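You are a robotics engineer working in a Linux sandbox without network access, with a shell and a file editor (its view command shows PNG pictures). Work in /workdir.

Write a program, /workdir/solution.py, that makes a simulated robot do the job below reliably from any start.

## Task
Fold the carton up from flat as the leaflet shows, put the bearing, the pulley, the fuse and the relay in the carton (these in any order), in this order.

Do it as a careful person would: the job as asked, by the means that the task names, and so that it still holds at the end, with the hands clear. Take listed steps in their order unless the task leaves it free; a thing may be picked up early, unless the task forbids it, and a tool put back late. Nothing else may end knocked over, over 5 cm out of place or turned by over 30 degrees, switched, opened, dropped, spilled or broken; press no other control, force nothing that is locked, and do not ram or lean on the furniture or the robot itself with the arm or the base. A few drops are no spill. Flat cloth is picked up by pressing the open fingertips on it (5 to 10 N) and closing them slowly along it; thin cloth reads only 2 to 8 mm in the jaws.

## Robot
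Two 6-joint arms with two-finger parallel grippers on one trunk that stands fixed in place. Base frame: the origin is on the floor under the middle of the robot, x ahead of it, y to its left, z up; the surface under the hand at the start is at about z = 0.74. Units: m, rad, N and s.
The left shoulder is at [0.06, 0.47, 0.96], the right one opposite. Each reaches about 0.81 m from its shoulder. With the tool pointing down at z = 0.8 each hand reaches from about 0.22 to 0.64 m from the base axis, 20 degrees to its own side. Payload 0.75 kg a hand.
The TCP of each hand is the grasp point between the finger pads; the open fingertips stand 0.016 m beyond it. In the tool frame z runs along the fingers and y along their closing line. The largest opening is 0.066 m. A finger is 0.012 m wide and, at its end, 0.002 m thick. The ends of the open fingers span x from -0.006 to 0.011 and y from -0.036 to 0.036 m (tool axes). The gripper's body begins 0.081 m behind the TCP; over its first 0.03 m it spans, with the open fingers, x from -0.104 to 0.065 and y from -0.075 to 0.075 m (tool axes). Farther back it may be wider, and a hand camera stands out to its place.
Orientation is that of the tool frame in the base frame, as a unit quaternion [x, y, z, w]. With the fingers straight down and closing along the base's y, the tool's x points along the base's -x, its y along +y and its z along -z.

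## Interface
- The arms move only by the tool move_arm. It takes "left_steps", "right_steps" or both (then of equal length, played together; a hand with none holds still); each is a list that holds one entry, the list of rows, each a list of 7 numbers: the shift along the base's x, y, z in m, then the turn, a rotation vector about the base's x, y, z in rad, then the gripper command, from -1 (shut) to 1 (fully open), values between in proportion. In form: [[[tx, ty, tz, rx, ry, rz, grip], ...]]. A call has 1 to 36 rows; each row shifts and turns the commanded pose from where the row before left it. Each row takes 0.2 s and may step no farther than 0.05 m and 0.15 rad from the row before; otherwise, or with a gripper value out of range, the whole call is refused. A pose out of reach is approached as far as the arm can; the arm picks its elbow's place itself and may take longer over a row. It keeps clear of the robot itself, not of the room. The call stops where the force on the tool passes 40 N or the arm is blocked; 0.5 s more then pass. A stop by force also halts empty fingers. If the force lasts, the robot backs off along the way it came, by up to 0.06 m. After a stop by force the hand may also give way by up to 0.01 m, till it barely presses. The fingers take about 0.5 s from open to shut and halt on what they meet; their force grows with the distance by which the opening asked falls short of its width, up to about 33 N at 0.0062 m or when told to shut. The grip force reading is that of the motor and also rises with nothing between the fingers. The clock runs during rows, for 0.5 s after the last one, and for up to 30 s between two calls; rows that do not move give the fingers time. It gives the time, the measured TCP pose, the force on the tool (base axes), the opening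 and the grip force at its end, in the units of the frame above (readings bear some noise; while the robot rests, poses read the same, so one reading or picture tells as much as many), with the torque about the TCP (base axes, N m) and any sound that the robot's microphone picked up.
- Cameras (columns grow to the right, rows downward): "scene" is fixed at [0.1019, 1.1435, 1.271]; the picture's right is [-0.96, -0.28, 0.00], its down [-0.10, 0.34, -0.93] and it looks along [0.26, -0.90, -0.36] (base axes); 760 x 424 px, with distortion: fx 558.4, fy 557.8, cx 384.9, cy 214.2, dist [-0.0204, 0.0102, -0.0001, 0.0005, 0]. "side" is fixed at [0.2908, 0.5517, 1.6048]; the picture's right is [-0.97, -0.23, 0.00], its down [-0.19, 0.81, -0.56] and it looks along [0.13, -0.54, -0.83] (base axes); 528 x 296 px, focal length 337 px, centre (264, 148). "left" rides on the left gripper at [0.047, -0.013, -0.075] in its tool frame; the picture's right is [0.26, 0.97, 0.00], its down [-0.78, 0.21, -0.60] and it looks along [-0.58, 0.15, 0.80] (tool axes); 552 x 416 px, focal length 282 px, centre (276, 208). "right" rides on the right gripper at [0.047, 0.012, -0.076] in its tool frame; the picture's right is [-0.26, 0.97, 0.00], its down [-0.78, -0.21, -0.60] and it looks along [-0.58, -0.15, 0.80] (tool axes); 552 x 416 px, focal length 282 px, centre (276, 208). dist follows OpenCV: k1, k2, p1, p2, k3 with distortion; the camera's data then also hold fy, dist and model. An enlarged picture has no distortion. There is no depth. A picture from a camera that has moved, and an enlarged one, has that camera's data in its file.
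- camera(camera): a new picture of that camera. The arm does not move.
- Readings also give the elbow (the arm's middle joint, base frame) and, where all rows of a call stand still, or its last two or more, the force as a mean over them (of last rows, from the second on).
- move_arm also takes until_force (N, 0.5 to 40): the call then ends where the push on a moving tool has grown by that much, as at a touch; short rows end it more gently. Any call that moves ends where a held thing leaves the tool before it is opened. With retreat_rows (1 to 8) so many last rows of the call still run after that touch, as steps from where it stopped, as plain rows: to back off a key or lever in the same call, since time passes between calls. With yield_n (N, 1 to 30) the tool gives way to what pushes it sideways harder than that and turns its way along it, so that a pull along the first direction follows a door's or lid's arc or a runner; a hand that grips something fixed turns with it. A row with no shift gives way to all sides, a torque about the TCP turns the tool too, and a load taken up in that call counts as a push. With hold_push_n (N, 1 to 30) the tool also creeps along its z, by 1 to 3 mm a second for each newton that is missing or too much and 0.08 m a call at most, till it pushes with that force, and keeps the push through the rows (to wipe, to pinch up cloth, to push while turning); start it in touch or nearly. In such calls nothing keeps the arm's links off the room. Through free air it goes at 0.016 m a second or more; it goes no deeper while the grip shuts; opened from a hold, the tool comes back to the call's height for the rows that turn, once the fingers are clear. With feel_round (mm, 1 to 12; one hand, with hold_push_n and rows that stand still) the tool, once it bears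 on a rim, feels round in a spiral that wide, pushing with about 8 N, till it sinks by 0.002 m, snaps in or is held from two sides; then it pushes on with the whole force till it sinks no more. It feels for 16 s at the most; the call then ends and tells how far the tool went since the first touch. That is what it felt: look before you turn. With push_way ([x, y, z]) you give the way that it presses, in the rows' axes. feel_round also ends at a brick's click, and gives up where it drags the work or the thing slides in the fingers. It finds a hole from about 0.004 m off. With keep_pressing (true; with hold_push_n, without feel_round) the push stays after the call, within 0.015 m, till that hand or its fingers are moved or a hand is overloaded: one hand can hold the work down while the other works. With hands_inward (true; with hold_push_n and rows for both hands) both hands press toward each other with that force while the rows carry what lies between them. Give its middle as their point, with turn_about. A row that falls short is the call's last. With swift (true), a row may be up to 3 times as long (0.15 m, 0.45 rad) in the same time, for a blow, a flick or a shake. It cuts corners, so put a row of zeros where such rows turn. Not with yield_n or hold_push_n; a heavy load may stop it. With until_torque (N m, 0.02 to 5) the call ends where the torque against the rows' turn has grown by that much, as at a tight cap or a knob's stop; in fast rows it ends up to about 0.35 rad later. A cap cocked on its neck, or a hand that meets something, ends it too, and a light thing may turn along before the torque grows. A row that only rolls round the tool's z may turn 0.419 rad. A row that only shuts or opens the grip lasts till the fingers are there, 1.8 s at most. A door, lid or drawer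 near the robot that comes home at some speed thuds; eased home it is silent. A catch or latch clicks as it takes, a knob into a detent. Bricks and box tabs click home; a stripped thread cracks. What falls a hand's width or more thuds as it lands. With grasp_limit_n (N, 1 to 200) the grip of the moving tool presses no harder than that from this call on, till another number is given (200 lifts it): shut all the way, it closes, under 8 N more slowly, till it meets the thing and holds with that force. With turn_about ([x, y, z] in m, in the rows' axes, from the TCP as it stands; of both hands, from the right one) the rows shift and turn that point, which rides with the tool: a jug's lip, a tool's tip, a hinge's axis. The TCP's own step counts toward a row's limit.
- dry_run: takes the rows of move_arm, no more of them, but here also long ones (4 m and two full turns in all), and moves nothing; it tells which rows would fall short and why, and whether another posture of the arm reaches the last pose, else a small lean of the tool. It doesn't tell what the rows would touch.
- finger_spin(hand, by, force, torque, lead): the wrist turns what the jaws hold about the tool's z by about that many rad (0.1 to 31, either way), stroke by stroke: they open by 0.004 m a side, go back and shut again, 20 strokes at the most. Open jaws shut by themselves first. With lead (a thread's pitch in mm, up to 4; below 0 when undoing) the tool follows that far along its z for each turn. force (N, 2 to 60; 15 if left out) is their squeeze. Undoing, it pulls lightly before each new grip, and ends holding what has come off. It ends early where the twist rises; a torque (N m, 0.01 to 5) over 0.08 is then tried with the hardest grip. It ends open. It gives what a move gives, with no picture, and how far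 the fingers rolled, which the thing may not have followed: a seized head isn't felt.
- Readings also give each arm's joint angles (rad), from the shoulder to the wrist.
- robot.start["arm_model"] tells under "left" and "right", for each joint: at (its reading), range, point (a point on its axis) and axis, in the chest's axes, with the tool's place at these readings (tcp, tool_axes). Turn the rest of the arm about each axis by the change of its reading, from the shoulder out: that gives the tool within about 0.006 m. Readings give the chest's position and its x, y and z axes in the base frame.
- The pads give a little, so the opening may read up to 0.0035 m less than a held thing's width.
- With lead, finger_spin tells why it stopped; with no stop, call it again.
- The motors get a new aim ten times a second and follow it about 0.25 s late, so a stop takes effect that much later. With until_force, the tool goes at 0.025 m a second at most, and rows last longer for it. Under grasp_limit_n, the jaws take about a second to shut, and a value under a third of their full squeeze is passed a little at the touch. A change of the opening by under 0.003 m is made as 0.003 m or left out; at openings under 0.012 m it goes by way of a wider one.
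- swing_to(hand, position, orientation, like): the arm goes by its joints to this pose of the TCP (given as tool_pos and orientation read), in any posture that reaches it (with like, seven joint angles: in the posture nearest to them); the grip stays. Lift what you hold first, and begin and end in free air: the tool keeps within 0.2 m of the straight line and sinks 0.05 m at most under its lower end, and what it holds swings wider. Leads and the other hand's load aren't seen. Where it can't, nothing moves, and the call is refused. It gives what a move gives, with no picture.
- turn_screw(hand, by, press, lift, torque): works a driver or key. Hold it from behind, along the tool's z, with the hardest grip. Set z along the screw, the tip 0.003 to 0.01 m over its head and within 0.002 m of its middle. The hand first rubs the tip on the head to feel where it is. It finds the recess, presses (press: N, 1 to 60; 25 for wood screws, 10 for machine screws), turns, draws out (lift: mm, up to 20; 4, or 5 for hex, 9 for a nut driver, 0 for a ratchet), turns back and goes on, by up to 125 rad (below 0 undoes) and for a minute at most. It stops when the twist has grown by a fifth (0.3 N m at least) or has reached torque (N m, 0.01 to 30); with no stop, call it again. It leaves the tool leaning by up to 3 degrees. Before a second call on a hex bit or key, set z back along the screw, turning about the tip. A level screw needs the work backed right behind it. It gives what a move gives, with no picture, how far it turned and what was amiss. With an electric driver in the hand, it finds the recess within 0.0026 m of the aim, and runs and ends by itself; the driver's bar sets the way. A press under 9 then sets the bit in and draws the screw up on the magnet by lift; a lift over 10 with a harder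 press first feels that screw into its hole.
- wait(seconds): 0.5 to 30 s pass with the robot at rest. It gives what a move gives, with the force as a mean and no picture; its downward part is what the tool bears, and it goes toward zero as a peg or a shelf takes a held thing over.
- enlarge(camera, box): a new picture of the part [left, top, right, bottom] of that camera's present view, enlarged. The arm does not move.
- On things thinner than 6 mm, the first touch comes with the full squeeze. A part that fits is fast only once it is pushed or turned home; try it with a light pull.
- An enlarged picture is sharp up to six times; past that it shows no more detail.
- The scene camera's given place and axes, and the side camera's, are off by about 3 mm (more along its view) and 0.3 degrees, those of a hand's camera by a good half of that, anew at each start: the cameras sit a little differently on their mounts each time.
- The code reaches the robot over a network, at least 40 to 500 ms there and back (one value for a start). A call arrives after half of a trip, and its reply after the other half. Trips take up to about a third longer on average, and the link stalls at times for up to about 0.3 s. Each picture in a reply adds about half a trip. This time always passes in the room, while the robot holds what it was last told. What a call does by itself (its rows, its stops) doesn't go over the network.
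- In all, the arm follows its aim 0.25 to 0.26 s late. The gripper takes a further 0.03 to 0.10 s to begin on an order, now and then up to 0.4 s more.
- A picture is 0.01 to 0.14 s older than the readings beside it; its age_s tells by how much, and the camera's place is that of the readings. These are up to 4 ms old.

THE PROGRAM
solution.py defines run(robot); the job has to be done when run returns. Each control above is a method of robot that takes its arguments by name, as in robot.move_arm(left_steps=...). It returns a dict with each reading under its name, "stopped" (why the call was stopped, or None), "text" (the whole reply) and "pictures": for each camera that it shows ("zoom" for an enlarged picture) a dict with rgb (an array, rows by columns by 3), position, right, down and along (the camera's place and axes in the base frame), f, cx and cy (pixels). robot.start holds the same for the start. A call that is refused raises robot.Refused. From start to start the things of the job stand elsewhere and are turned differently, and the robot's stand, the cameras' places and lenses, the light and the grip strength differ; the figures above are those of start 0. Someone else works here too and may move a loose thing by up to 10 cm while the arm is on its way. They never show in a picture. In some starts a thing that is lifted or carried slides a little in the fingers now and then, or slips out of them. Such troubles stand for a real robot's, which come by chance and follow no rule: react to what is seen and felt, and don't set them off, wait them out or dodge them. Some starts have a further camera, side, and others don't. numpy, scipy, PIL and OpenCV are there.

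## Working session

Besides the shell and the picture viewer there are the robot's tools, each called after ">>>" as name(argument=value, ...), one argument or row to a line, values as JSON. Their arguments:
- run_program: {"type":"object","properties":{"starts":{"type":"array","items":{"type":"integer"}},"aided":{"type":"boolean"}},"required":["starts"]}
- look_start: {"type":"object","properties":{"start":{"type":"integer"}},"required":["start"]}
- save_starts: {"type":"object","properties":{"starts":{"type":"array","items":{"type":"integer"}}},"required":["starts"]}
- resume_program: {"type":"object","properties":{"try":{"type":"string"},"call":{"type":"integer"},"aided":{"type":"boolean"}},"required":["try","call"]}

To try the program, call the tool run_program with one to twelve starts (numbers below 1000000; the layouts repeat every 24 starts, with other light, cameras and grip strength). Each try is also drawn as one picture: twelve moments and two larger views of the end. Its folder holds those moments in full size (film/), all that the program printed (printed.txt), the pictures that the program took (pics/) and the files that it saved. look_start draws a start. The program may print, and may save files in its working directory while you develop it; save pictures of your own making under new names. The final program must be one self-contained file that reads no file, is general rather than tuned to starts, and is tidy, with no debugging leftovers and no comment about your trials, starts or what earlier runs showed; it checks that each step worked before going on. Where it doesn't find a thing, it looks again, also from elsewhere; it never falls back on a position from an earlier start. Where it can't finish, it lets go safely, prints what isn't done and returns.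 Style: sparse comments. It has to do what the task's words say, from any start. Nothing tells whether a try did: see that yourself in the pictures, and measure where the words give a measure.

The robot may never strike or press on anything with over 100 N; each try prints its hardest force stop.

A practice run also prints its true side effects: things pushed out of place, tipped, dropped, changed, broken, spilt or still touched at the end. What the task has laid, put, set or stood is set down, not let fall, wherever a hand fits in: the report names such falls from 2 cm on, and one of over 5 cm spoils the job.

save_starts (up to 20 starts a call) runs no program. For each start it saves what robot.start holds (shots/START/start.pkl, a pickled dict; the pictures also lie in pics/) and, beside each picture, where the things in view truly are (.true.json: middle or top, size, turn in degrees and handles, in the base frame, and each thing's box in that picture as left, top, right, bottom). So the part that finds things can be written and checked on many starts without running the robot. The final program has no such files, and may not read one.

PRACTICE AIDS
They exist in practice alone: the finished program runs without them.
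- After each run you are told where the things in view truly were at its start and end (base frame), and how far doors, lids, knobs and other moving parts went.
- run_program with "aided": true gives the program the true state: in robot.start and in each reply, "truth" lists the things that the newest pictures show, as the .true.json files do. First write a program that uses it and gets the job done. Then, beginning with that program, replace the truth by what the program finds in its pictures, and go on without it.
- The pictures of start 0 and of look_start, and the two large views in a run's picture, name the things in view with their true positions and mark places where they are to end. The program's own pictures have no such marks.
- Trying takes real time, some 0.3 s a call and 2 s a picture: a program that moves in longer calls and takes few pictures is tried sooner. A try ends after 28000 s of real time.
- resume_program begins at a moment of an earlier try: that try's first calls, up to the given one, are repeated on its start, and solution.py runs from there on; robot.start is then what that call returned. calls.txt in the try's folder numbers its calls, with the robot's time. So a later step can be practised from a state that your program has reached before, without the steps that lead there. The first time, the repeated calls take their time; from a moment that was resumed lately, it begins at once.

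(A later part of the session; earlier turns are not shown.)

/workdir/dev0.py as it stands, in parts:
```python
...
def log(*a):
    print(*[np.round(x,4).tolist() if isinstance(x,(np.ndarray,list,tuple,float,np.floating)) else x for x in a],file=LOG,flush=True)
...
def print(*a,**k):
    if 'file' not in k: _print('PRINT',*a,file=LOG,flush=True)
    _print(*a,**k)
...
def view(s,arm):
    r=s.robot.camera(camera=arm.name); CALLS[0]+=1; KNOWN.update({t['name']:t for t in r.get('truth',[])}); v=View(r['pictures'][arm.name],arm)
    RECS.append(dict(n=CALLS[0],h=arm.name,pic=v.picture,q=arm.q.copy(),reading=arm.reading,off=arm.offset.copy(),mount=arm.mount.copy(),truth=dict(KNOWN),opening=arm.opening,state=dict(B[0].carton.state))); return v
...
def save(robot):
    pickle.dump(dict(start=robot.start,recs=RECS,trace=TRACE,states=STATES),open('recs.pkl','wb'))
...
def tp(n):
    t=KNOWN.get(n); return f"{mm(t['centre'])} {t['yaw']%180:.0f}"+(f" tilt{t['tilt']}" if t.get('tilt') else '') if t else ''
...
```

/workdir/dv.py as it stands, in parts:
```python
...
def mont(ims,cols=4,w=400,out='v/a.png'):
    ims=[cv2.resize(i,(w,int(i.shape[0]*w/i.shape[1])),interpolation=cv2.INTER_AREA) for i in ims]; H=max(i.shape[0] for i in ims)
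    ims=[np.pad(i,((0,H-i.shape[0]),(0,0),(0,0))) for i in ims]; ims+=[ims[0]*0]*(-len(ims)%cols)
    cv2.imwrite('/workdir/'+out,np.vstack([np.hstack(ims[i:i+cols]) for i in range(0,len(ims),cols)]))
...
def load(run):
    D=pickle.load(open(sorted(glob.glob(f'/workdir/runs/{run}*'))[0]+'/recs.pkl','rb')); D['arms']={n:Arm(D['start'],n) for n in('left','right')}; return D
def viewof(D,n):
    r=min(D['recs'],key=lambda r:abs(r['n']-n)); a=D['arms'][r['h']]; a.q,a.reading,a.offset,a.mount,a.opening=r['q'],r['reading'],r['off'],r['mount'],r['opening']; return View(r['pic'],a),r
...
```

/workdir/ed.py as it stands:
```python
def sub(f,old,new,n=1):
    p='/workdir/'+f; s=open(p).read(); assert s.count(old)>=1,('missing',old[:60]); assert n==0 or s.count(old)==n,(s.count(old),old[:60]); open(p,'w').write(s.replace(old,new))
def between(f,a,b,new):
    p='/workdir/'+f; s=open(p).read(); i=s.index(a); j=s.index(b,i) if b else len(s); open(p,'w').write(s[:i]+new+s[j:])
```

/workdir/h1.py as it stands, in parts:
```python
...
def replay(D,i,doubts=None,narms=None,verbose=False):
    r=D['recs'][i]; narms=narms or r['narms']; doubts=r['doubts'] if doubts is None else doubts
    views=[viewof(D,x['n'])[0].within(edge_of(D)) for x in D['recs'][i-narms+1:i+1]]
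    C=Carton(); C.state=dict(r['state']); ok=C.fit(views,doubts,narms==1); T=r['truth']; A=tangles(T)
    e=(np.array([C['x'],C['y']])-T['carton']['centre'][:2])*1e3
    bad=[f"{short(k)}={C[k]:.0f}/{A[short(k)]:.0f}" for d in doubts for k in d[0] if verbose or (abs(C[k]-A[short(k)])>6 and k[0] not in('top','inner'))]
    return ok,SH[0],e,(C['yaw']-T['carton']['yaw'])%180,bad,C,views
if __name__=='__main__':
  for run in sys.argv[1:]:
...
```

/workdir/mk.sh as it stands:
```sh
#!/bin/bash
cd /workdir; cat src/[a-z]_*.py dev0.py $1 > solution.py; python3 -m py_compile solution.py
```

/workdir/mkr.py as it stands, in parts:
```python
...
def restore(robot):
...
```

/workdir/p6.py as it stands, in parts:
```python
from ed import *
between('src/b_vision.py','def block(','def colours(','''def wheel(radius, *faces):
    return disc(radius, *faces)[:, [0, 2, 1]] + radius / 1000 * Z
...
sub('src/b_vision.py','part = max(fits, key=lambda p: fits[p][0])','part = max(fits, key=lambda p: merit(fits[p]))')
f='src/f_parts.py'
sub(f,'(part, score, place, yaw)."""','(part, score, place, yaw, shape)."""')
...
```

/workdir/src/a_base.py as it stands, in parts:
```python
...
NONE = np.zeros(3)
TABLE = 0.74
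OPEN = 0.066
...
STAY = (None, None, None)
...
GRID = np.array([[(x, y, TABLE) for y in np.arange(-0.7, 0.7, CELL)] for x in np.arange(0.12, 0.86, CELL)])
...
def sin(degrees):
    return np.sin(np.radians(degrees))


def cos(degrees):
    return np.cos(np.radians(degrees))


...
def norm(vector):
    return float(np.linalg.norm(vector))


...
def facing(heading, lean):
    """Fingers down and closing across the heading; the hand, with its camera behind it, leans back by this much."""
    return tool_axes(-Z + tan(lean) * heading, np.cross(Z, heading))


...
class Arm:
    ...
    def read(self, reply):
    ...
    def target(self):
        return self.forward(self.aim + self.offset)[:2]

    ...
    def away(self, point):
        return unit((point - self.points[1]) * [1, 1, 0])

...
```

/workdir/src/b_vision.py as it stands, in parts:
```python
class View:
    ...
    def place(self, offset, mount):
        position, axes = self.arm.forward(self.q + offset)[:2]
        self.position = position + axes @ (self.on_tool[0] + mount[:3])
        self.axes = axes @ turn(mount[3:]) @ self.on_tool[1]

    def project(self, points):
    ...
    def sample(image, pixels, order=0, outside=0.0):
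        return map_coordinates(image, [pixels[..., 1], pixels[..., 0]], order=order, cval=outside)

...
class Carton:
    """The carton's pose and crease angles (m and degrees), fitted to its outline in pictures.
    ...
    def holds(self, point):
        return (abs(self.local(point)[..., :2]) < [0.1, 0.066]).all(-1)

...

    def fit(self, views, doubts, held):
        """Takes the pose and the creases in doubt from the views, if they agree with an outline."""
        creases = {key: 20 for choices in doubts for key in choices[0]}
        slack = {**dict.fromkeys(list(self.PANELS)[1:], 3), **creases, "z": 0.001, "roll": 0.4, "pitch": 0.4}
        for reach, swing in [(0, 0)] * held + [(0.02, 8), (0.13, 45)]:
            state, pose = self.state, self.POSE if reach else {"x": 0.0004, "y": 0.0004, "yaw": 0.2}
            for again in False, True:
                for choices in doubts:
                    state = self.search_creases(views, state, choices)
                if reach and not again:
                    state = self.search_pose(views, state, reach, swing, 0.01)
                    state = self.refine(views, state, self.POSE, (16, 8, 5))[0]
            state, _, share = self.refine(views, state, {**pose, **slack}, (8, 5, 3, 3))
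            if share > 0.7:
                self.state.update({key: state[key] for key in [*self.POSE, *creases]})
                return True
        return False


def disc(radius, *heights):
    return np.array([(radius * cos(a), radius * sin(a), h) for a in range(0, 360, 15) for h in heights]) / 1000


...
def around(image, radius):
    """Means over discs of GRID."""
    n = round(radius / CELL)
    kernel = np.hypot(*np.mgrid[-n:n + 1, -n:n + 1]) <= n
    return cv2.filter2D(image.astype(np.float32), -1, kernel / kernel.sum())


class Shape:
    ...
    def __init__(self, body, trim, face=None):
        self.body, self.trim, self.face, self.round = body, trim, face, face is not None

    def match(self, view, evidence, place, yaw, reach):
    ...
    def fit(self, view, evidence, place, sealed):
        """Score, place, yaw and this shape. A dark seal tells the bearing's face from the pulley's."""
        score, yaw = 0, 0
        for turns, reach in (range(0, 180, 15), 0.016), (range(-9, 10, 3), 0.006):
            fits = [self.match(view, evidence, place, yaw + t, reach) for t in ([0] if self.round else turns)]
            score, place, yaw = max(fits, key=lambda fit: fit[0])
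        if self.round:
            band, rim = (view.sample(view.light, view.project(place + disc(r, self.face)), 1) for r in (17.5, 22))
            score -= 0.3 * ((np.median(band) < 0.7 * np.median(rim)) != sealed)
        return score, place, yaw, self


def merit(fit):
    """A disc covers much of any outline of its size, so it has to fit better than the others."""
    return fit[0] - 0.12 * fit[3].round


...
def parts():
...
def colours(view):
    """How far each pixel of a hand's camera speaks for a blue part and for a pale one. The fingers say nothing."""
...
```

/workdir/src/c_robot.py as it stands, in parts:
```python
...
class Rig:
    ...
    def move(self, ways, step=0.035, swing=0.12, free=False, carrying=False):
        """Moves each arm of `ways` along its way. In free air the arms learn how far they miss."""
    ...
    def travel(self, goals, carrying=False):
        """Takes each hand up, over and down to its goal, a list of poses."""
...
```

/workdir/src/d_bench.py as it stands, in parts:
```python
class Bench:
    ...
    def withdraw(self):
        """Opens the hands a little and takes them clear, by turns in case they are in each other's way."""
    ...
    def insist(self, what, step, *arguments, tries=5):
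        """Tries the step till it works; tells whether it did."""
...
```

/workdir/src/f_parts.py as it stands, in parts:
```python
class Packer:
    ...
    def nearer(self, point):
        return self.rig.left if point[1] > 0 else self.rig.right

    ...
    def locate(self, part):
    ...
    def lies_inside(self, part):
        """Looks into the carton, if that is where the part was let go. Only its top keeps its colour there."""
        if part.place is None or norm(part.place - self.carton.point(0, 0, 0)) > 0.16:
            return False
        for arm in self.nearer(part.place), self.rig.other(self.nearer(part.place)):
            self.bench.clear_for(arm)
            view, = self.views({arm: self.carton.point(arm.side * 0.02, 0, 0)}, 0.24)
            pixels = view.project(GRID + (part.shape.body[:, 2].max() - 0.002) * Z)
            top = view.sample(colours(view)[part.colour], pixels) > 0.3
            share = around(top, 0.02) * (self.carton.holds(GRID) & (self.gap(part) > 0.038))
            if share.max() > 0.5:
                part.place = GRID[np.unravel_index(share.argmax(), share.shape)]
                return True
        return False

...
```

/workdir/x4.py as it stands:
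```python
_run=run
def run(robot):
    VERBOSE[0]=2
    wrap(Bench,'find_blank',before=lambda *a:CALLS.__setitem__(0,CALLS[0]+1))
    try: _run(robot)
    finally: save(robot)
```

```bash
cd /workdir; cat > p7.py <<'E'
from ed import *
sub('src/b_vision.py','''    """A disc covers much of any outline of its size, so it has to fit better than the others."""
    return fit[0] - 0.12 * fit[3].round
''','''    """A rounded outline covers much of any other of its size, so it has to fit better than a block's."""
    return fit[0] - 0.12 * (len(fit[3].body) > 8)
''')
E
python3 p7.py; cat > y7.py <<'E'
def tumble(b,k,part,h,up,z0=0.016,spin=None):
    rig=b.rig; c=np.array(KNOWN[part.name]['centre']); c=np.r_[part.place[:2],TABLE] if part.place is not None else c
    arm=k.nearer(c); a0=facing(h,-33 if spin is None else 0); p=np.r_[c[:2],TABLE+z0]
    rig.travel({arm:[(p-0.05*a0[:,2],a0,OPEN)]}); rig.move({arm:[(p,None,None),STAY]},0.012); rig.move({arm:[(None,None,0)]*5})
    rig.move({arm:[(p+0.05*Z,None,None)]},0.02); a1=facing(h,54) if spin is None else facing(spin,0)
    rig.move({arm:[(p+0.05*Z,a1,None),(np.r_[p[:2],TABLE+up],None,None),STAY]},0.012)
    rig.move({arm:[(None,None,OPEN)]*4}); rig.move({arm:[(arm.target()[0]-0.06*a1[:,2],None,None)]},0.02)
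    part.upset=True; b.insist('see '+part.name,k.locate,part,tries=1); log('TUMBLED',part.name,tp(part.name))
def run(robot):
    b,k=restore(robot); VERBOSE[0]=1; B_,P_,R_,F_=k.parts
    try:
        for part,ups in (B_,[0.027]),(P_,[0.029,0.018]):
            k.locate(part); h=np.cross(b.rig.left.away(part.place),Z)
            for i,up in enumerate(ups):
                if i==0: b.insist('tumble',tumble,b,k,part,h,up,tries=1)
                else: b.insist('tumble',tumble,b,k,part,h,0.02,0.025,tries=1)
        k.locate(R_); a=b.rig.right.away(R_.place); al=np.array([cos(R_.yaw),sin(R_.yaw),0]); t=np.cross(Z,a); al*=np.sign(al@a)
        b.insist('spin',tumble,b,k,R_,al,0.019,0.019,t,tries=1); log('yaw',KNOWN['relay']['yaw'],np.degrees(np.arctan2(t[1],t[0])))
        b.insist('tumble',tumble,b,k,R_,t,0.028,tries=1)
        for p in k.parts: b.insist('put '+p.name,k.pack,p,tries=3)
        for p in k.parts: b.insist('check '+p.name,k.pack,p,tries=1)
        b.withdraw()
    finally: save(robot)
E
python3 mkr.py 078_start175 490 y7.py
```

```text
runs/078_start175
487 833.5 s move_arm
488 834.3 s move_arm
489 835.1 s move_arm
490 836.3 s move_arm
491 838.6 s move_arm
492 842.0 s move_arm
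493 842.1 s camera
```

>>> resume_program(
  try="078_start175",
  call=490,
  aided=true,
)

```text
start 175: the program ran to its end; ended at 1308 s after 285 calls; force stops 1, the hardest at 40 N; side effects: none; picture: runs/079_start175/film.png
truly, at the start (base frame, m): carton middle [0.424, -0.059, 0.741], turned 86.0 degrees; bearing middle [0.265, 0.394, 0.75], turned -20.0 degrees; carton inside top [0.42, -0.058, 0.743], turned 86.0 degrees; pulley middle [0.443, 0.343, 0.755], turned -75.0 degrees; fuse middle [0.557, -0.304, 0.754], turned -150.0 degrees; relay middle [0.277, -0.263, 0.756], turned -42.0 degrees; carton right back ear middle [0.331, 0.098, 0.741], turned to 0.0 degrees (shut 90.0, open 0.0); carton left back ear middle [0.309, -0.2, 0.741], turned to 0.0 degrees (shut 90.0, open 0.0); carton back wall middle [0.319, -0.051, 0.741], turned to 0.0 degrees (shut 90.0, open 0.0); carton right wall top middle [0.438, 0.121, 0.741], turned to 0.0 degrees (shut 90.0, open 0.0); carton right inner wall middle [0.44, 0.152, 0.741], turned to 0.0 degrees (shut 90.0, open 0.0); carton right outer wall middle [0.435, 0.088, 0.741], turned to 0.0 degrees (shut 90.0, open 0.0); carton left outer wall middle [0.413, -0.206, 0.741], turned to 0.0 degrees (shut 90.0, open 0.0); carton left wall top middle [0.411, -0.238, 0.741], turned to 0.0 degrees (shut 90.0, open 0.0); carton left inner wall middle [0.409, -0.27, 0.741], turned to 0.0 degrees (shut 90.0, open 0.0); carton left front ear middle [0.517, -0.215, 0.741], turned to 0.0 degrees (shut 90.0, open 0.0)
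truly, at the end (base frame, m): carton middle [0.404, 0.032, 0.741], turned 91.0 degrees; bearing middle [0.364, 0.085, 0.753], turned 2.0 degrees; carton inside top [0.4, 0.032, 0.743], turned 91.0 degrees; pulley middle [0.43, 0.087, 0.758], turned 46.0 degrees; fuse middle [0.399, -0.029, 0.757], turned -179.0 degrees; relay middle [0.4, 0.036, 0.773], turned 156.0 degrees; carton right wall top middle [0.402, 0.148, 0.799], turned to 91.0 degrees (shut 90.0, open 0.0); carton left wall top middle [0.406, -0.083, 0.799], turned to 91.7 degrees (shut 90.0, open 0.0); carton right outer wall middle [0.402, 0.151, 0.771], turned to 89.5 degrees (shut 90.0, open 0.0); carton right inner wall middle [0.402, 0.144, 0.771], turned to 88.3 degrees (shut 90.0, open 0.0); carton left outer wall middle [0.406, -0.086, 0.771], turned to 89.5 degrees (shut 90.0, open 0.0); carton right back ear middle [0.36, 0.147, 0.77], turned to 89.6 degrees (shut 90.0, open 0.0); carton right front ear middle [0.445, 0.148, 0.77], turned to 89.6 degrees (shut 90.0, open 0.0); carton left inner wall middle [0.405, -0.079, 0.771], turned to 87.6 degrees (shut 90.0, open 0.0); carton left front ear middle [0.448, -0.082, 0.77], turned to 89.6 degrees (shut 90.0, open 0.0); carton left back ear middle [0.363, -0.083, 0.77], turned to 89.6 degrees (shut 90.0, open 0.0)
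truly, parts that move: carton right back ear turns from 90 (shut) to 0 (open) degrees: 0 at the start, -73.3 to 91.9 on the way, 89.6 at the end; carton left back ear turns from 90 (shut) to 0 (open) degrees: 0 at the start, -73.3 to 90 on the way, 89.6 at the end; carton back wall turns from 90 (shut) to 0 (open) degrees: 0 at the start, 0 to 159.9 on the way, 89.3 at the end; carton right wall top turns from 90 (shut) to 0 (open) degrees: 0 at the start, -12.2 to 99.3 on the way, 91 at the end; carton right inner wall turns from 90 (shut) to 0 (open) degrees: 0 at the start, -8.3 to 111.9 on the way, 88.3 at the end; carton right outer wall turns from 90 (shut) to 0 (open) degrees: 0 at the start, -0.2 to 90.6 on the way, 89.5 at the end; carton left outer wall turns from 90 (shut) to 0 (open) degrees: 0 at the start, -2.3 to 90.5 on the way, 89.5 at the end; carton left wall top turns from 90 (shut) to 0 (open) degrees: 0 at the start, -12.3 to 99.8 on the way, 91.7 at the end
Trying to put relay: the relay is not to be seen.
Trying to put relay: the relay is not to be seen.
Trying to put relay: the relay is not to be seen.
Trying to check relay: the relay is not to be seen.
```

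```bash
cd /workdir; cut -c1-150 runs/079_start175/log.txt | grep -v " look " | head -62
```

```text
3 confirm bearing [263, 393] 0 shape 0 | [265, 394, 750] 160
== 3 tumble
== 10 see bearing
12 confirm bearing [263, 394] 0 shape 0 | [265, 394, 750] 160
TUMBLED bearing [265, 394, 750] 160
14 confirm pulley [385, 383] 0 shape 0 | [387, 384, 755] 108
== 14 tumble
== 21 see pulley
23 confirm pulley [390, 383] 165 shape 2 | [389, 389, 765] 165 tilt90
TUMBLED pulley [389, 389, 765] 165 tilt90
== 23 tumble
== 30 see pulley
32 confirm pulley [393, 388] 0 shape 1 | [396, 389, 756] 32 tilt179
TUMBLED pulley [396, 389, 756] 32 tilt179
34 confirm relay [304, -425] 126 shape 0 | [307, -433, 756] 125
== 34 spin
== 41 see relay
43 confirm relay [304, -428] 99 shape 0 | [307, -433, 756] 125
TUMBLED relay [307, -433, 756] 125
yaw -55.0 100.5102
== 43 tumble
== 50 see relay
52 confirm relay [303, -438] 84 shape 1 | [307, -433, 756] 125
TUMBLED relay [307, -433, 756] 125
== 52 put bearing
54 confirm bearing [263, 393] 0 shape 0 | [265, 394, 750] 160
57 pick bearing tip [262, 393, 7] lean 5 w46.7 [0, -1, 7]
68 down [361, 88, 9] local [-56, -36] w46.4 [-2, 3, 15]
72 inside bearing [360, 84] | [265, 394, 750] 160
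== 72 put pulley
74 confirm pulley [393, 388] 0 shape 1 | [396, 389, 756] 32 tilt179
77 pick pulley tip [394, 389, 7] lean 0 w47.5 [2, -1, 8]
87 down [427, 89, 9] local [-55, 30] w47.5 [3, -3, 13]
91 inside pulley [416, 92] | [430, 87, 758] 46 tilt180
== 91 put relay
94 confirm relay NO [303, -438] | [303, -439, 770] 25 tilt90
103 survey f0.88[55, -42] f0.86[55, -42] f0.83[55, -43] r0.72[30, -44] p0.70[79, -48]
105 confirm relay [304, -437] 12 shape 1 | [303, -439, 770] 25 tilt90
108 pick relay tip [304, -437, 6] lean 0 w31.3 [2, 0, 3]
118 down [397, 29, 10] local [3, -6] w31.1 [-2, -4, 13]
129 confirm relay NO [397, 29] | [399, 26, 773] 130 tilt90
138 survey f0.88[55, -42] f0.86[55, -42] f0.81[55, -43] p0.71[79, -48]
153 survey p0.95[43, 9] f0.87[55, -42] f0.82[56, -42] p0.74[79, 57] p0.73[78, -51] p0.70[79, -48] p0.69[80, 59]
PRINT Trying to put relay: the relay is not to be seen.
163 confirm relay NO [397, 29] | [399, 26, 773] 130 tilt90
172 survey f0.89[55, -42] f0.86[55, -43] f0.83[55, -43] p0.70[79, -48]
187 survey p0.95[43, 9] f0.87[55, -42] f0.84[55, -42] p0.74[79, 57] p0.73[78, -51] p0.70[79, -48] p0.69[80, 59]
PRINT Trying to put relay: the relay is not to be seen.
197 confirm relay NO [397, 29] | [399, 26, 773] 130 tilt90
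206 survey f0.89[55, -42] f0.85[55, -42] f0.82[55, -43] p0.70[79, -48]
221 survey p0.94[43, 9] f0.87[55, -42] f0.82[56, -42] p0.75[79, 56] p0.73[78, -51] p0.70[80, 59] p0.70[79, -48]
PRINT Trying to put relay: the relay is not to be seen.
== 223 put fuse
225 confirm fuse [554, -425] 30 shape 0 | [551, -430, 754] 30
228 pick fuse tip [555, -425, 7] lean 0 w39.4 [1, 1, 6]
238 down [399, -27, 8] local [59, -5] w39.4 [-2, -4, 16]
242 inside fuse [396, -24] | [399, -29, 757] 1
== 242 check bearing
245 inside bearing [360, 84] | [364, 85, 753] 2
== 245 check pulley
247 inside pulley [424, 92] | [430, 87, 758] 46 tilt180
== 247 check relay
```

```bash
cd /workdir; grep -B2 -A3 "^STOP" runs/079_start175/log.txt | cut -c1-200; cat > t8.py <<'E'
from dv import *
D=load('079_start175'); ims=[]; print([r['n'] for r in D['recs'] if 88<r['n']<135])
for n in 52,94,105,123,126,247:
    v,r=viewof(D,n); T=r['truth']['relay']; c=v.project(np.array(T['centre'])).astype(int)
    im=np.pad(v.picture['rgb'][...,::-1],((200,200),(200,200),(0,0)))[c[1]+90:c[1]+310,c[0]+90:c[0]+310]; ims.append(im.copy())
    ev=colours(v)['blue']; print(r['n'],[round(float(s.fit(v,ev,np.r_[T['centre'][:2],TABLE],False)[0]),2) for s in parts()[2].shapes])
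mont(ims,6,240)
E
python3 t8.py
```

```text
[91, 94, 96, 97, 99, 100, 102, 103, 105, 110, 123, 126, 129, 131, 132, 134]
52 [0.64, 0.62]
94 [0.63, 0.61]
105 [0.63, 0.6]
123 [0.32, 0.41]
126 [0.27, 0.39]
247 [0.28, 0.34]
```

View /workdir/v/a.png

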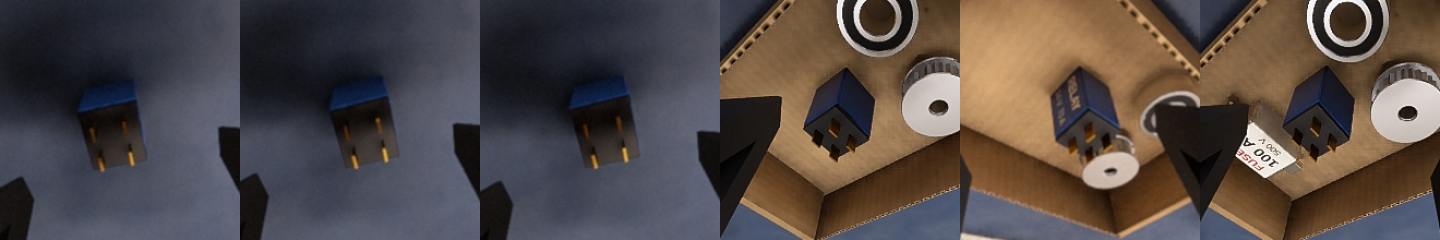

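```bash
cd /workdir; cat > t9.py <<'E'
from dv import *
import re
P=parts(); pos=[];neg=[]
def score(v,C,part,others,both):
    ev=colours(v); ev=np.maximum(*ev.values()) if both else ev[part.colour]
    top=v.sample(ev,v.project(GRID+(part.shape.body[:,2].max()-0.002)*Z))>0.3
    gap=np.min([np.linalg.norm(GRID-o,axis=-1) for o in others or [NONE]],0)
    sh=around(top,0.02)*(C.holds(GRID)&(gap>0.038)); return sh.max(),GRID[np.unravel_index(sh.argmax(),sh.shape)]
for d in sorted(glob.glob('runs/06[1-7]*')+glob.glob('runs/07[89]*')):
    try: L=open(d+'/log.txt').read(); D=load(d[5:]+'/../'+d[5:])
    except Exception: continue
    known={}
    for m in re.finditer(r'(?m)^(\d+) inside (\w+) \[(-?\d+), (-?\d+)\]',L):
        n,name=int(m.group(1)),m.group(2); v,r=viewof(D,n); C=Carton(); C.state=dict(r['state']); k=[p.name for p in P].index(name)
        others=[q for o,q in known.items() if o!=name]; T=r['truth'][name]['centre']
        res=[score(v,C,P[k],others,b) for b in (0,1)]; pos.append([name,*[x[0] for x in res],*[norm(x[1][:2]-T[:2])*1e3 for x in res]])
        known[name]=np.array([int(m.group(3))/1e3,int(m.group(4))/1e3,TABLE])
        for p in P:
            if p.name not in known: neg.append([p.name,*[score(v,C,p,list(known.values()),b)[0] for b in (0,1)]])
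for p in P:
    a=np.array([x[1:] for x in pos if x[0]==p.name]); b=np.array([x[1:] for x in neg if x[0]==p.name] or [[0,0]])
    print(p.name,len(a),'min share',a[:,:2].min(0),'err median',np.median(a[:,2:],0),'absent max',b.max(0))
D=load('079_start175')
for n in 123,126,247:
    v,r=viewof(D,n); C=Carton(); C.state=dict(r['state']); P[2].shape=P[2].shapes[1]; print(n,[score(v,C,P[2],[np.array([.36,.084,TABLE]),np.array([.424,.092,TABLE])]+[np.array([.396,-.024,TABLE])]*(n>240),b) for b in (0,1)])
E
python3 t9.py
```

```text
bearing 55 min share [0.64 0.64] err median [5.66 5.83] absent max [0.98 0.98]
pulley 55 min share [0.72 0.72] err median [15.3 15.3] absent max [0.98 0.98]
relay 54 min share [0.75 0.79] err median [8.6  9.49] absent max [0.31 0.83]
fuse 54 min share [0.91 0.91] err median [7.84 8.06] absent max [0.96 0.96]
123 [(np.float32(0.27160487), array([0.39, 0.04, 0.74])), (np.float32(0.69135773), array([0.4 , 0.03, 0.74]))]
126 [(np.float32(0.13580248), array([0.39, 0.02, 0.74])), (np.float32(0.6543207), array([0.4 , 0.03, 0.74]))]
247 [(np.float32(0.23456785), array([0.39, 0.05, 0.74])), (np.float32(0.6543207), array([0.4 , 0.04, 0.74]))]
```

```bash
cd /workdir; cat > t10.py <<'E'
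import h1,sys,re,inspect
from h1 import *
from multiprocessing import Pool
src=open('src/b_vision.py').read(); body=src[src.index('    def fit(self, views, doubts, held)'):src.index('def disc(')]
import textwrap,dv
def variant(s,y):
    ns=dict(vars(dv)); exec(textwrap.dedent(body).replace('"x": 0.0004, "y": 0.0004, "yaw": 0.2',f'"x": {s}, "y": {s}, "yaw": {y}'),ns); return ns['fit']
V=[variant(0.0004,0.2),variant(0.002,0.5)]
def one(run):
    D=load(run); I=[(i,r) for i,r in enumerate(D['recs']) if 'doubts' in r]
    two=[np.array([D['recs'][i+1]['state']['x'],D['recs'][i+1]['state']['y']])-r['truth']['carton']['centre'][:2] for i,r in I if r['narms']==2 and i+1<len(D['recs'])]
    med=np.median(two,0)*1e3; out=[]
    for i,r in I:
        if r['narms']!=1: continue
        row=[]
        for f in V:
            Carton.fit=f; ok,q,e,y,bad,C,_=replay(D,i); row+=[norm(e-med),len(bad)]
        out.append([run,r['n'],*row])
    return out
if __name__=='__main__':
    runs=[d[5:] for d in sorted(glob.glob('runs/065*')+glob.glob('runs/063_start2*')+glob.glob('runs/078*'))]
    R=sum(Pool(2).map(one,runs),[]); A=np.array([r[2:] for r in R]); print(len(A))
    for k in 0,2: print('err pct',np.percentile(A[:,k],[50,90,97,100]),'n>3',(A[:,k]>3).sum(),'bad creases',A[:,k+1].sum())
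    print([(r[0][9:],r[1],round(r[2],1),round(r[4],1)) for r in R if max(r[2],r[4])>3])
E
time python3 t10.py
```

```text
388
err pct [1.29 3.15 4.58 8.26] n>3 49 bad creases 25.0
err pct [0.94 1.98 3.19 8.26] n>3 16 bad creases 19.0
[('20', 171, 3.5, 0.6), ('20', 204, 4.9, 1.5), ('20', 313, 7.6, 3.8), ('22', 91, 3.9, 1.2), ('22', 161, 3.2, 1.3), ('22', 222, 3.0, 1.8), ('22', 314, 1.9, 3.0), ('22', 322, 3.0, 4.1), ('22', 399, 3.7, 2.0), ('22', 417, 3.0, 1.8), ('23', 194, 4.6, 1.2), ('23', 317, 2.4, 3.1), ('23', 325, 5.3, 2.0), ('120', 131, 3.7, 1.3), ('120', 197, 4.2, 0.7), ('120', 276, 0.6, 5.0), ('121', 163, 4.9, 1.0), ('121', 278, 3.1, 1.9), ('122', 116, 3.0, 0.1), ('122', 194, 5.1, 1.7), ('122', 326, 4.2, 3.2), ('123', 304, 2.3, 3.2), ('125', 163, 3.6, 0.6), ('125', 193, 5.1, 1.3), ('125', 317, 3.7, 2.6), ('125', 327, 4.3, 3.2), ('125', 335, 8.3, 8.3), ('125', 411, 3.3, 2.0), ('125', 428, 3.1, 2.7), ('127', 147, 3.0, 0.4), ('127', 205, 4.2, 1.4), ('127', 329, 3.2, 1.3), ('128', 181, 5.5, 1.0), ('128', 211, 4.2, 0.9), ('128', 333, 3.1, 1.8), ('128', 341, 2.9, 3.4), ('128', 401, 3.4, 2.0), ('129', 147, 3.7, 1.2), ('129', 279, 0.4, 3.2), ('130', 172, 3.3, 0.9), ('131', 405, 4.5, 3.0), ('131', 421, 3.1, 2.7), ('133', 166, 3.6, 0.7), ('133', 196, 3.2, 0.7), ('175', 248, 4.1, 1.5), ('175', 331, 5.2, 2.8), ('175', 339, 5.1, 7.9), ('175', 433, 4.5, 1.5), ('175', 441, 5.4, 3.6), ('175', 517, 3.4, 3.5), ('175', 537, 3.1, 0.7), ('179', 190, 3.8, 1.3), ('179', 316, 3.4, 2.1), ('179', 326, 3.7, 3.6), ('179', 334, 3.7, 3.5)]
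real	2m43.736s
user	5m4.824s
sys	0m12.102s
```

```bash
cd /workdir; sed -i 's/neg.append(\[p.name,\*\[score(v,C,p,list(known.values()),b)\[0\] for b in (0,1)\]\])/neg.append([p.name,*[score(v,C,p,list(known.values()),b)[0] for b in (0,1)]]); (max(neg[-1][1:])>0.35) and print(d[5:],n,name,np.round(neg[-1][1:],2),p.name,"true",np.round(r["truth"][p.name]["centre"],2))/' t9.py; python3 t9.py | head -24
```

```text
061_start12 358 pulley [0.41 0.41] fuse true [ 0.46 -0.39  0.75]
061_start12 375 relay [0.4  0.46] fuse true [ 0.46 -0.39  0.75]
061_start6 414 relay [0.26 0.38] fuse true [ 0.31 -0.46  0.75]
063_start17 407 relay [0.37 0.43] fuse true [ 0.32 -0.43  0.75]
063_start20 386 relay [0.37 0.43] fuse true [ 0.56 -0.43  0.75]
063_start22 379 pulley [0.36 0.36] fuse true [ 0.4  -0.37  0.75]
063_start22 410 relay [0.42 0.53] fuse true [ 0.4  -0.37  0.75]
063_start23 399 relay [0.52 0.52] fuse true [ 0.46 -0.42  0.75]
063_start4 357 pulley [0.37 0.37] fuse true [ 0.3  -0.43  0.75]
063_start4 375 relay [0.4  0.41] fuse true [ 0.3  -0.43  0.75]
064_start4 53 relay [0.35 0.36] fuse true [ 0.3  -0.43  0.75]
065_start120 398 pulley [0.38 0.38] fuse true [ 0.31 -0.43  0.75]
065_start120 416 relay [0.4  0.43] fuse true [ 0.31 -0.43  0.75]
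065_start122 398 relay [0.31 0.41] fuse true [ 0.4  -0.43  0.75]
065_start123 378 relay [0.38 0.47] fuse true [ 0.42 -0.42  0.75]
065_start125 390 pulley [0.38 0.38] fuse true [ 0.49 -0.43  0.75]
065_start125 421 relay [0.4  0.46] fuse true [ 0.49 -0.43  0.75]
065_start129 353 relay [0.42 0.53] fuse true [ 0.35 -0.43  0.75]
065_start131 414 relay [0.36 0.38] fuse true [ 0.5  -0.44  0.75]
065_start133 384 pulley [0.38 0.38] fuse true [ 0.55 -0.43  0.75]
065_start133 403 relay [0.38 0.38] fuse true [ 0.55 -0.43  0.75]
067_start126 33 relay [0.93 0.93] bearing true [0.36 0.07 0.75]
067_start126 33 relay [0.94 0.94] pulley true [0.42 0.07 0.76]
067_start126 33 relay [0.96 0.96] fuse true [ 0.33 -0.44  0.75]
```

```bash
cd /workdir; cat > p8.py <<'E'
from ed import *
f='src/b_vision.py'
sub(f,'''        self.body, self.trim, self.face, self.round = body, trim, face, face is not None
''','''        self.body, self.trim, self.round = body, trim, face is not None
        self.top = face / 1000 if self.round else body[:, 2].max()
''')
sub(f,'''            band, rim = (view.sample(view.light, view.project(place + disc(r, self.face)), 1) for r in (17.5, 22))''','''            band, rim = (view.sample(view.light, view.project(place + disc(r, 1000 * self.top)), 1) for r in (17.5, 22))''')
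f='src/f_parts.py'
sub(f,'''            pixels = view.project(GRID + (part.shape.body[:, 2].max() - 0.002) * Z)
            top = view.sample(colours(view)[part.colour], pixels) > 0.3
''','''            top = view.sample(np.maximum(*colours(view).values()), view.project(GRID + part.shape.top * Z)) > 0.3
''')
sub(f,'''part.place = GRID[np.unravel_index(share.argmax(), share.shape)]''','''part.place = np.median(GRID[share > 0.9 * share.max()], 0)''')
E
python3 p8.py; awk 'length>120{print FILENAME": "FNR}' src/*.py
cat > t9.py <<'E'
from dv import *
import re
P=parts(); pos=[];neg=[]
def score(v,C,part,others):
    top=v.sample(np.maximum(*colours(v).values()),v.project(GRID+part.shape.top*Z))>0.3
    gap=np.min([np.linalg.norm(GRID-o,axis=-1) for o in others or [NONE]],0)
    sh=around(top,0.02)*(C.holds(GRID)&(gap>0.038)); return sh.max(),np.median(GRID[sh>0.9*sh.max()],0) if sh.max()>0 else NONE
for d in sorted(glob.glob('runs/06[1-5]*')+glob.glob('runs/078*')):
    if d[5:8]=='064': continue
    try: L=open(d+'/log.txt').read(); D=load(d[5:]+'/../'+d[5:])
    except Exception: continue
    known={}
    for m in re.finditer(r'(?m)^(\d+) inside (\w+) \[(-?\d+), (-?\d+)\]',L):
        n,name=int(m.group(1)),m.group(2); v,r=viewof(D,n); C=Carton(); C.state=dict(r['state']); k=[p.name for p in P].index(name)
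        others=[q for o,q in known.items() if o!=name]; T=r['truth'][name]['centre']
        s,pl=score(v,C,P[k],others); pos.append([name,s,norm(pl[:2]-T[:2])*1e3]); known[name]=pl
        for p in P:
            if p.name not in known: neg.append([p.name,score(v,C,p,list(known.values()))[0]])
for p in P:
    a=np.array([x[1:] for x in pos if x[0]==p.name]); b=np.array([x[1] for x in neg if x[0]==p.name] or [0])
    print(p.name,len(a),'min share %.2f'%a[:,0].min(),'err',np.percentile(a[:,1],[50,90,100]),'absent',np.percentile(b,[50,90,100]))
E
python3 t9.py
```

```text
bearing 50 min share 0.65 err [ 5.    7.62 72.2 ] absent [0. 0. 0.]
pulley 50 min share 0.72 err [ 5.1   8.66 77.62] absent [0.09 0.13 0.16]
relay 50 min share 0.81 err [ 8.42 14.28 20.25] absent [0.22 0.37 0.4 ]
fuse 48 min share 0.93 err [ 4.12  8.23 45.61] absent [0.27 0.36 0.42]
```

```bash
cd /workdir; sed -i 's/; known\[name\]=pl/; known[name]=pl; pos[-1][2]>25 and print(d[5:],n,name,pl[:2],T,m.group(0))/' t9.py; python3 t9.py | head -8; ./mk.sh x4.py
```

```text
065_start126 428 fuse [0.4  0.19] [0.388, 0.148, 0.766] 428 inside fuse [400, 192]
065_start126 430 bearing [0.4  0.14] [0.336, 0.173, 0.753] 430 inside bearing [400, 136]
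065_start126 432 pulley [0.34 0.17] [0.408, 0.197, 0.758] 432 inside pulley [336, 168]
065_start126 436 fuse [0.4  0.19] [0.388, 0.148, 0.766] 436 inside fuse [396, 192]
bearing 50 min share 0.65 err [ 5.    7.62 72.2 ] absent [0. 0. 0.]
pulley 50 min share 0.72 err [ 5.1   8.66 77.62] absent [0.09 0.13 0.16]
relay 50 min share 0.81 err [ 8.42 14.28 20.25] absent [0.22 0.37 0.4 ]
fuse 48 min share 0.93 err [ 4.12  8.23 45.61] absent [0.27 0.36 0.42]
```

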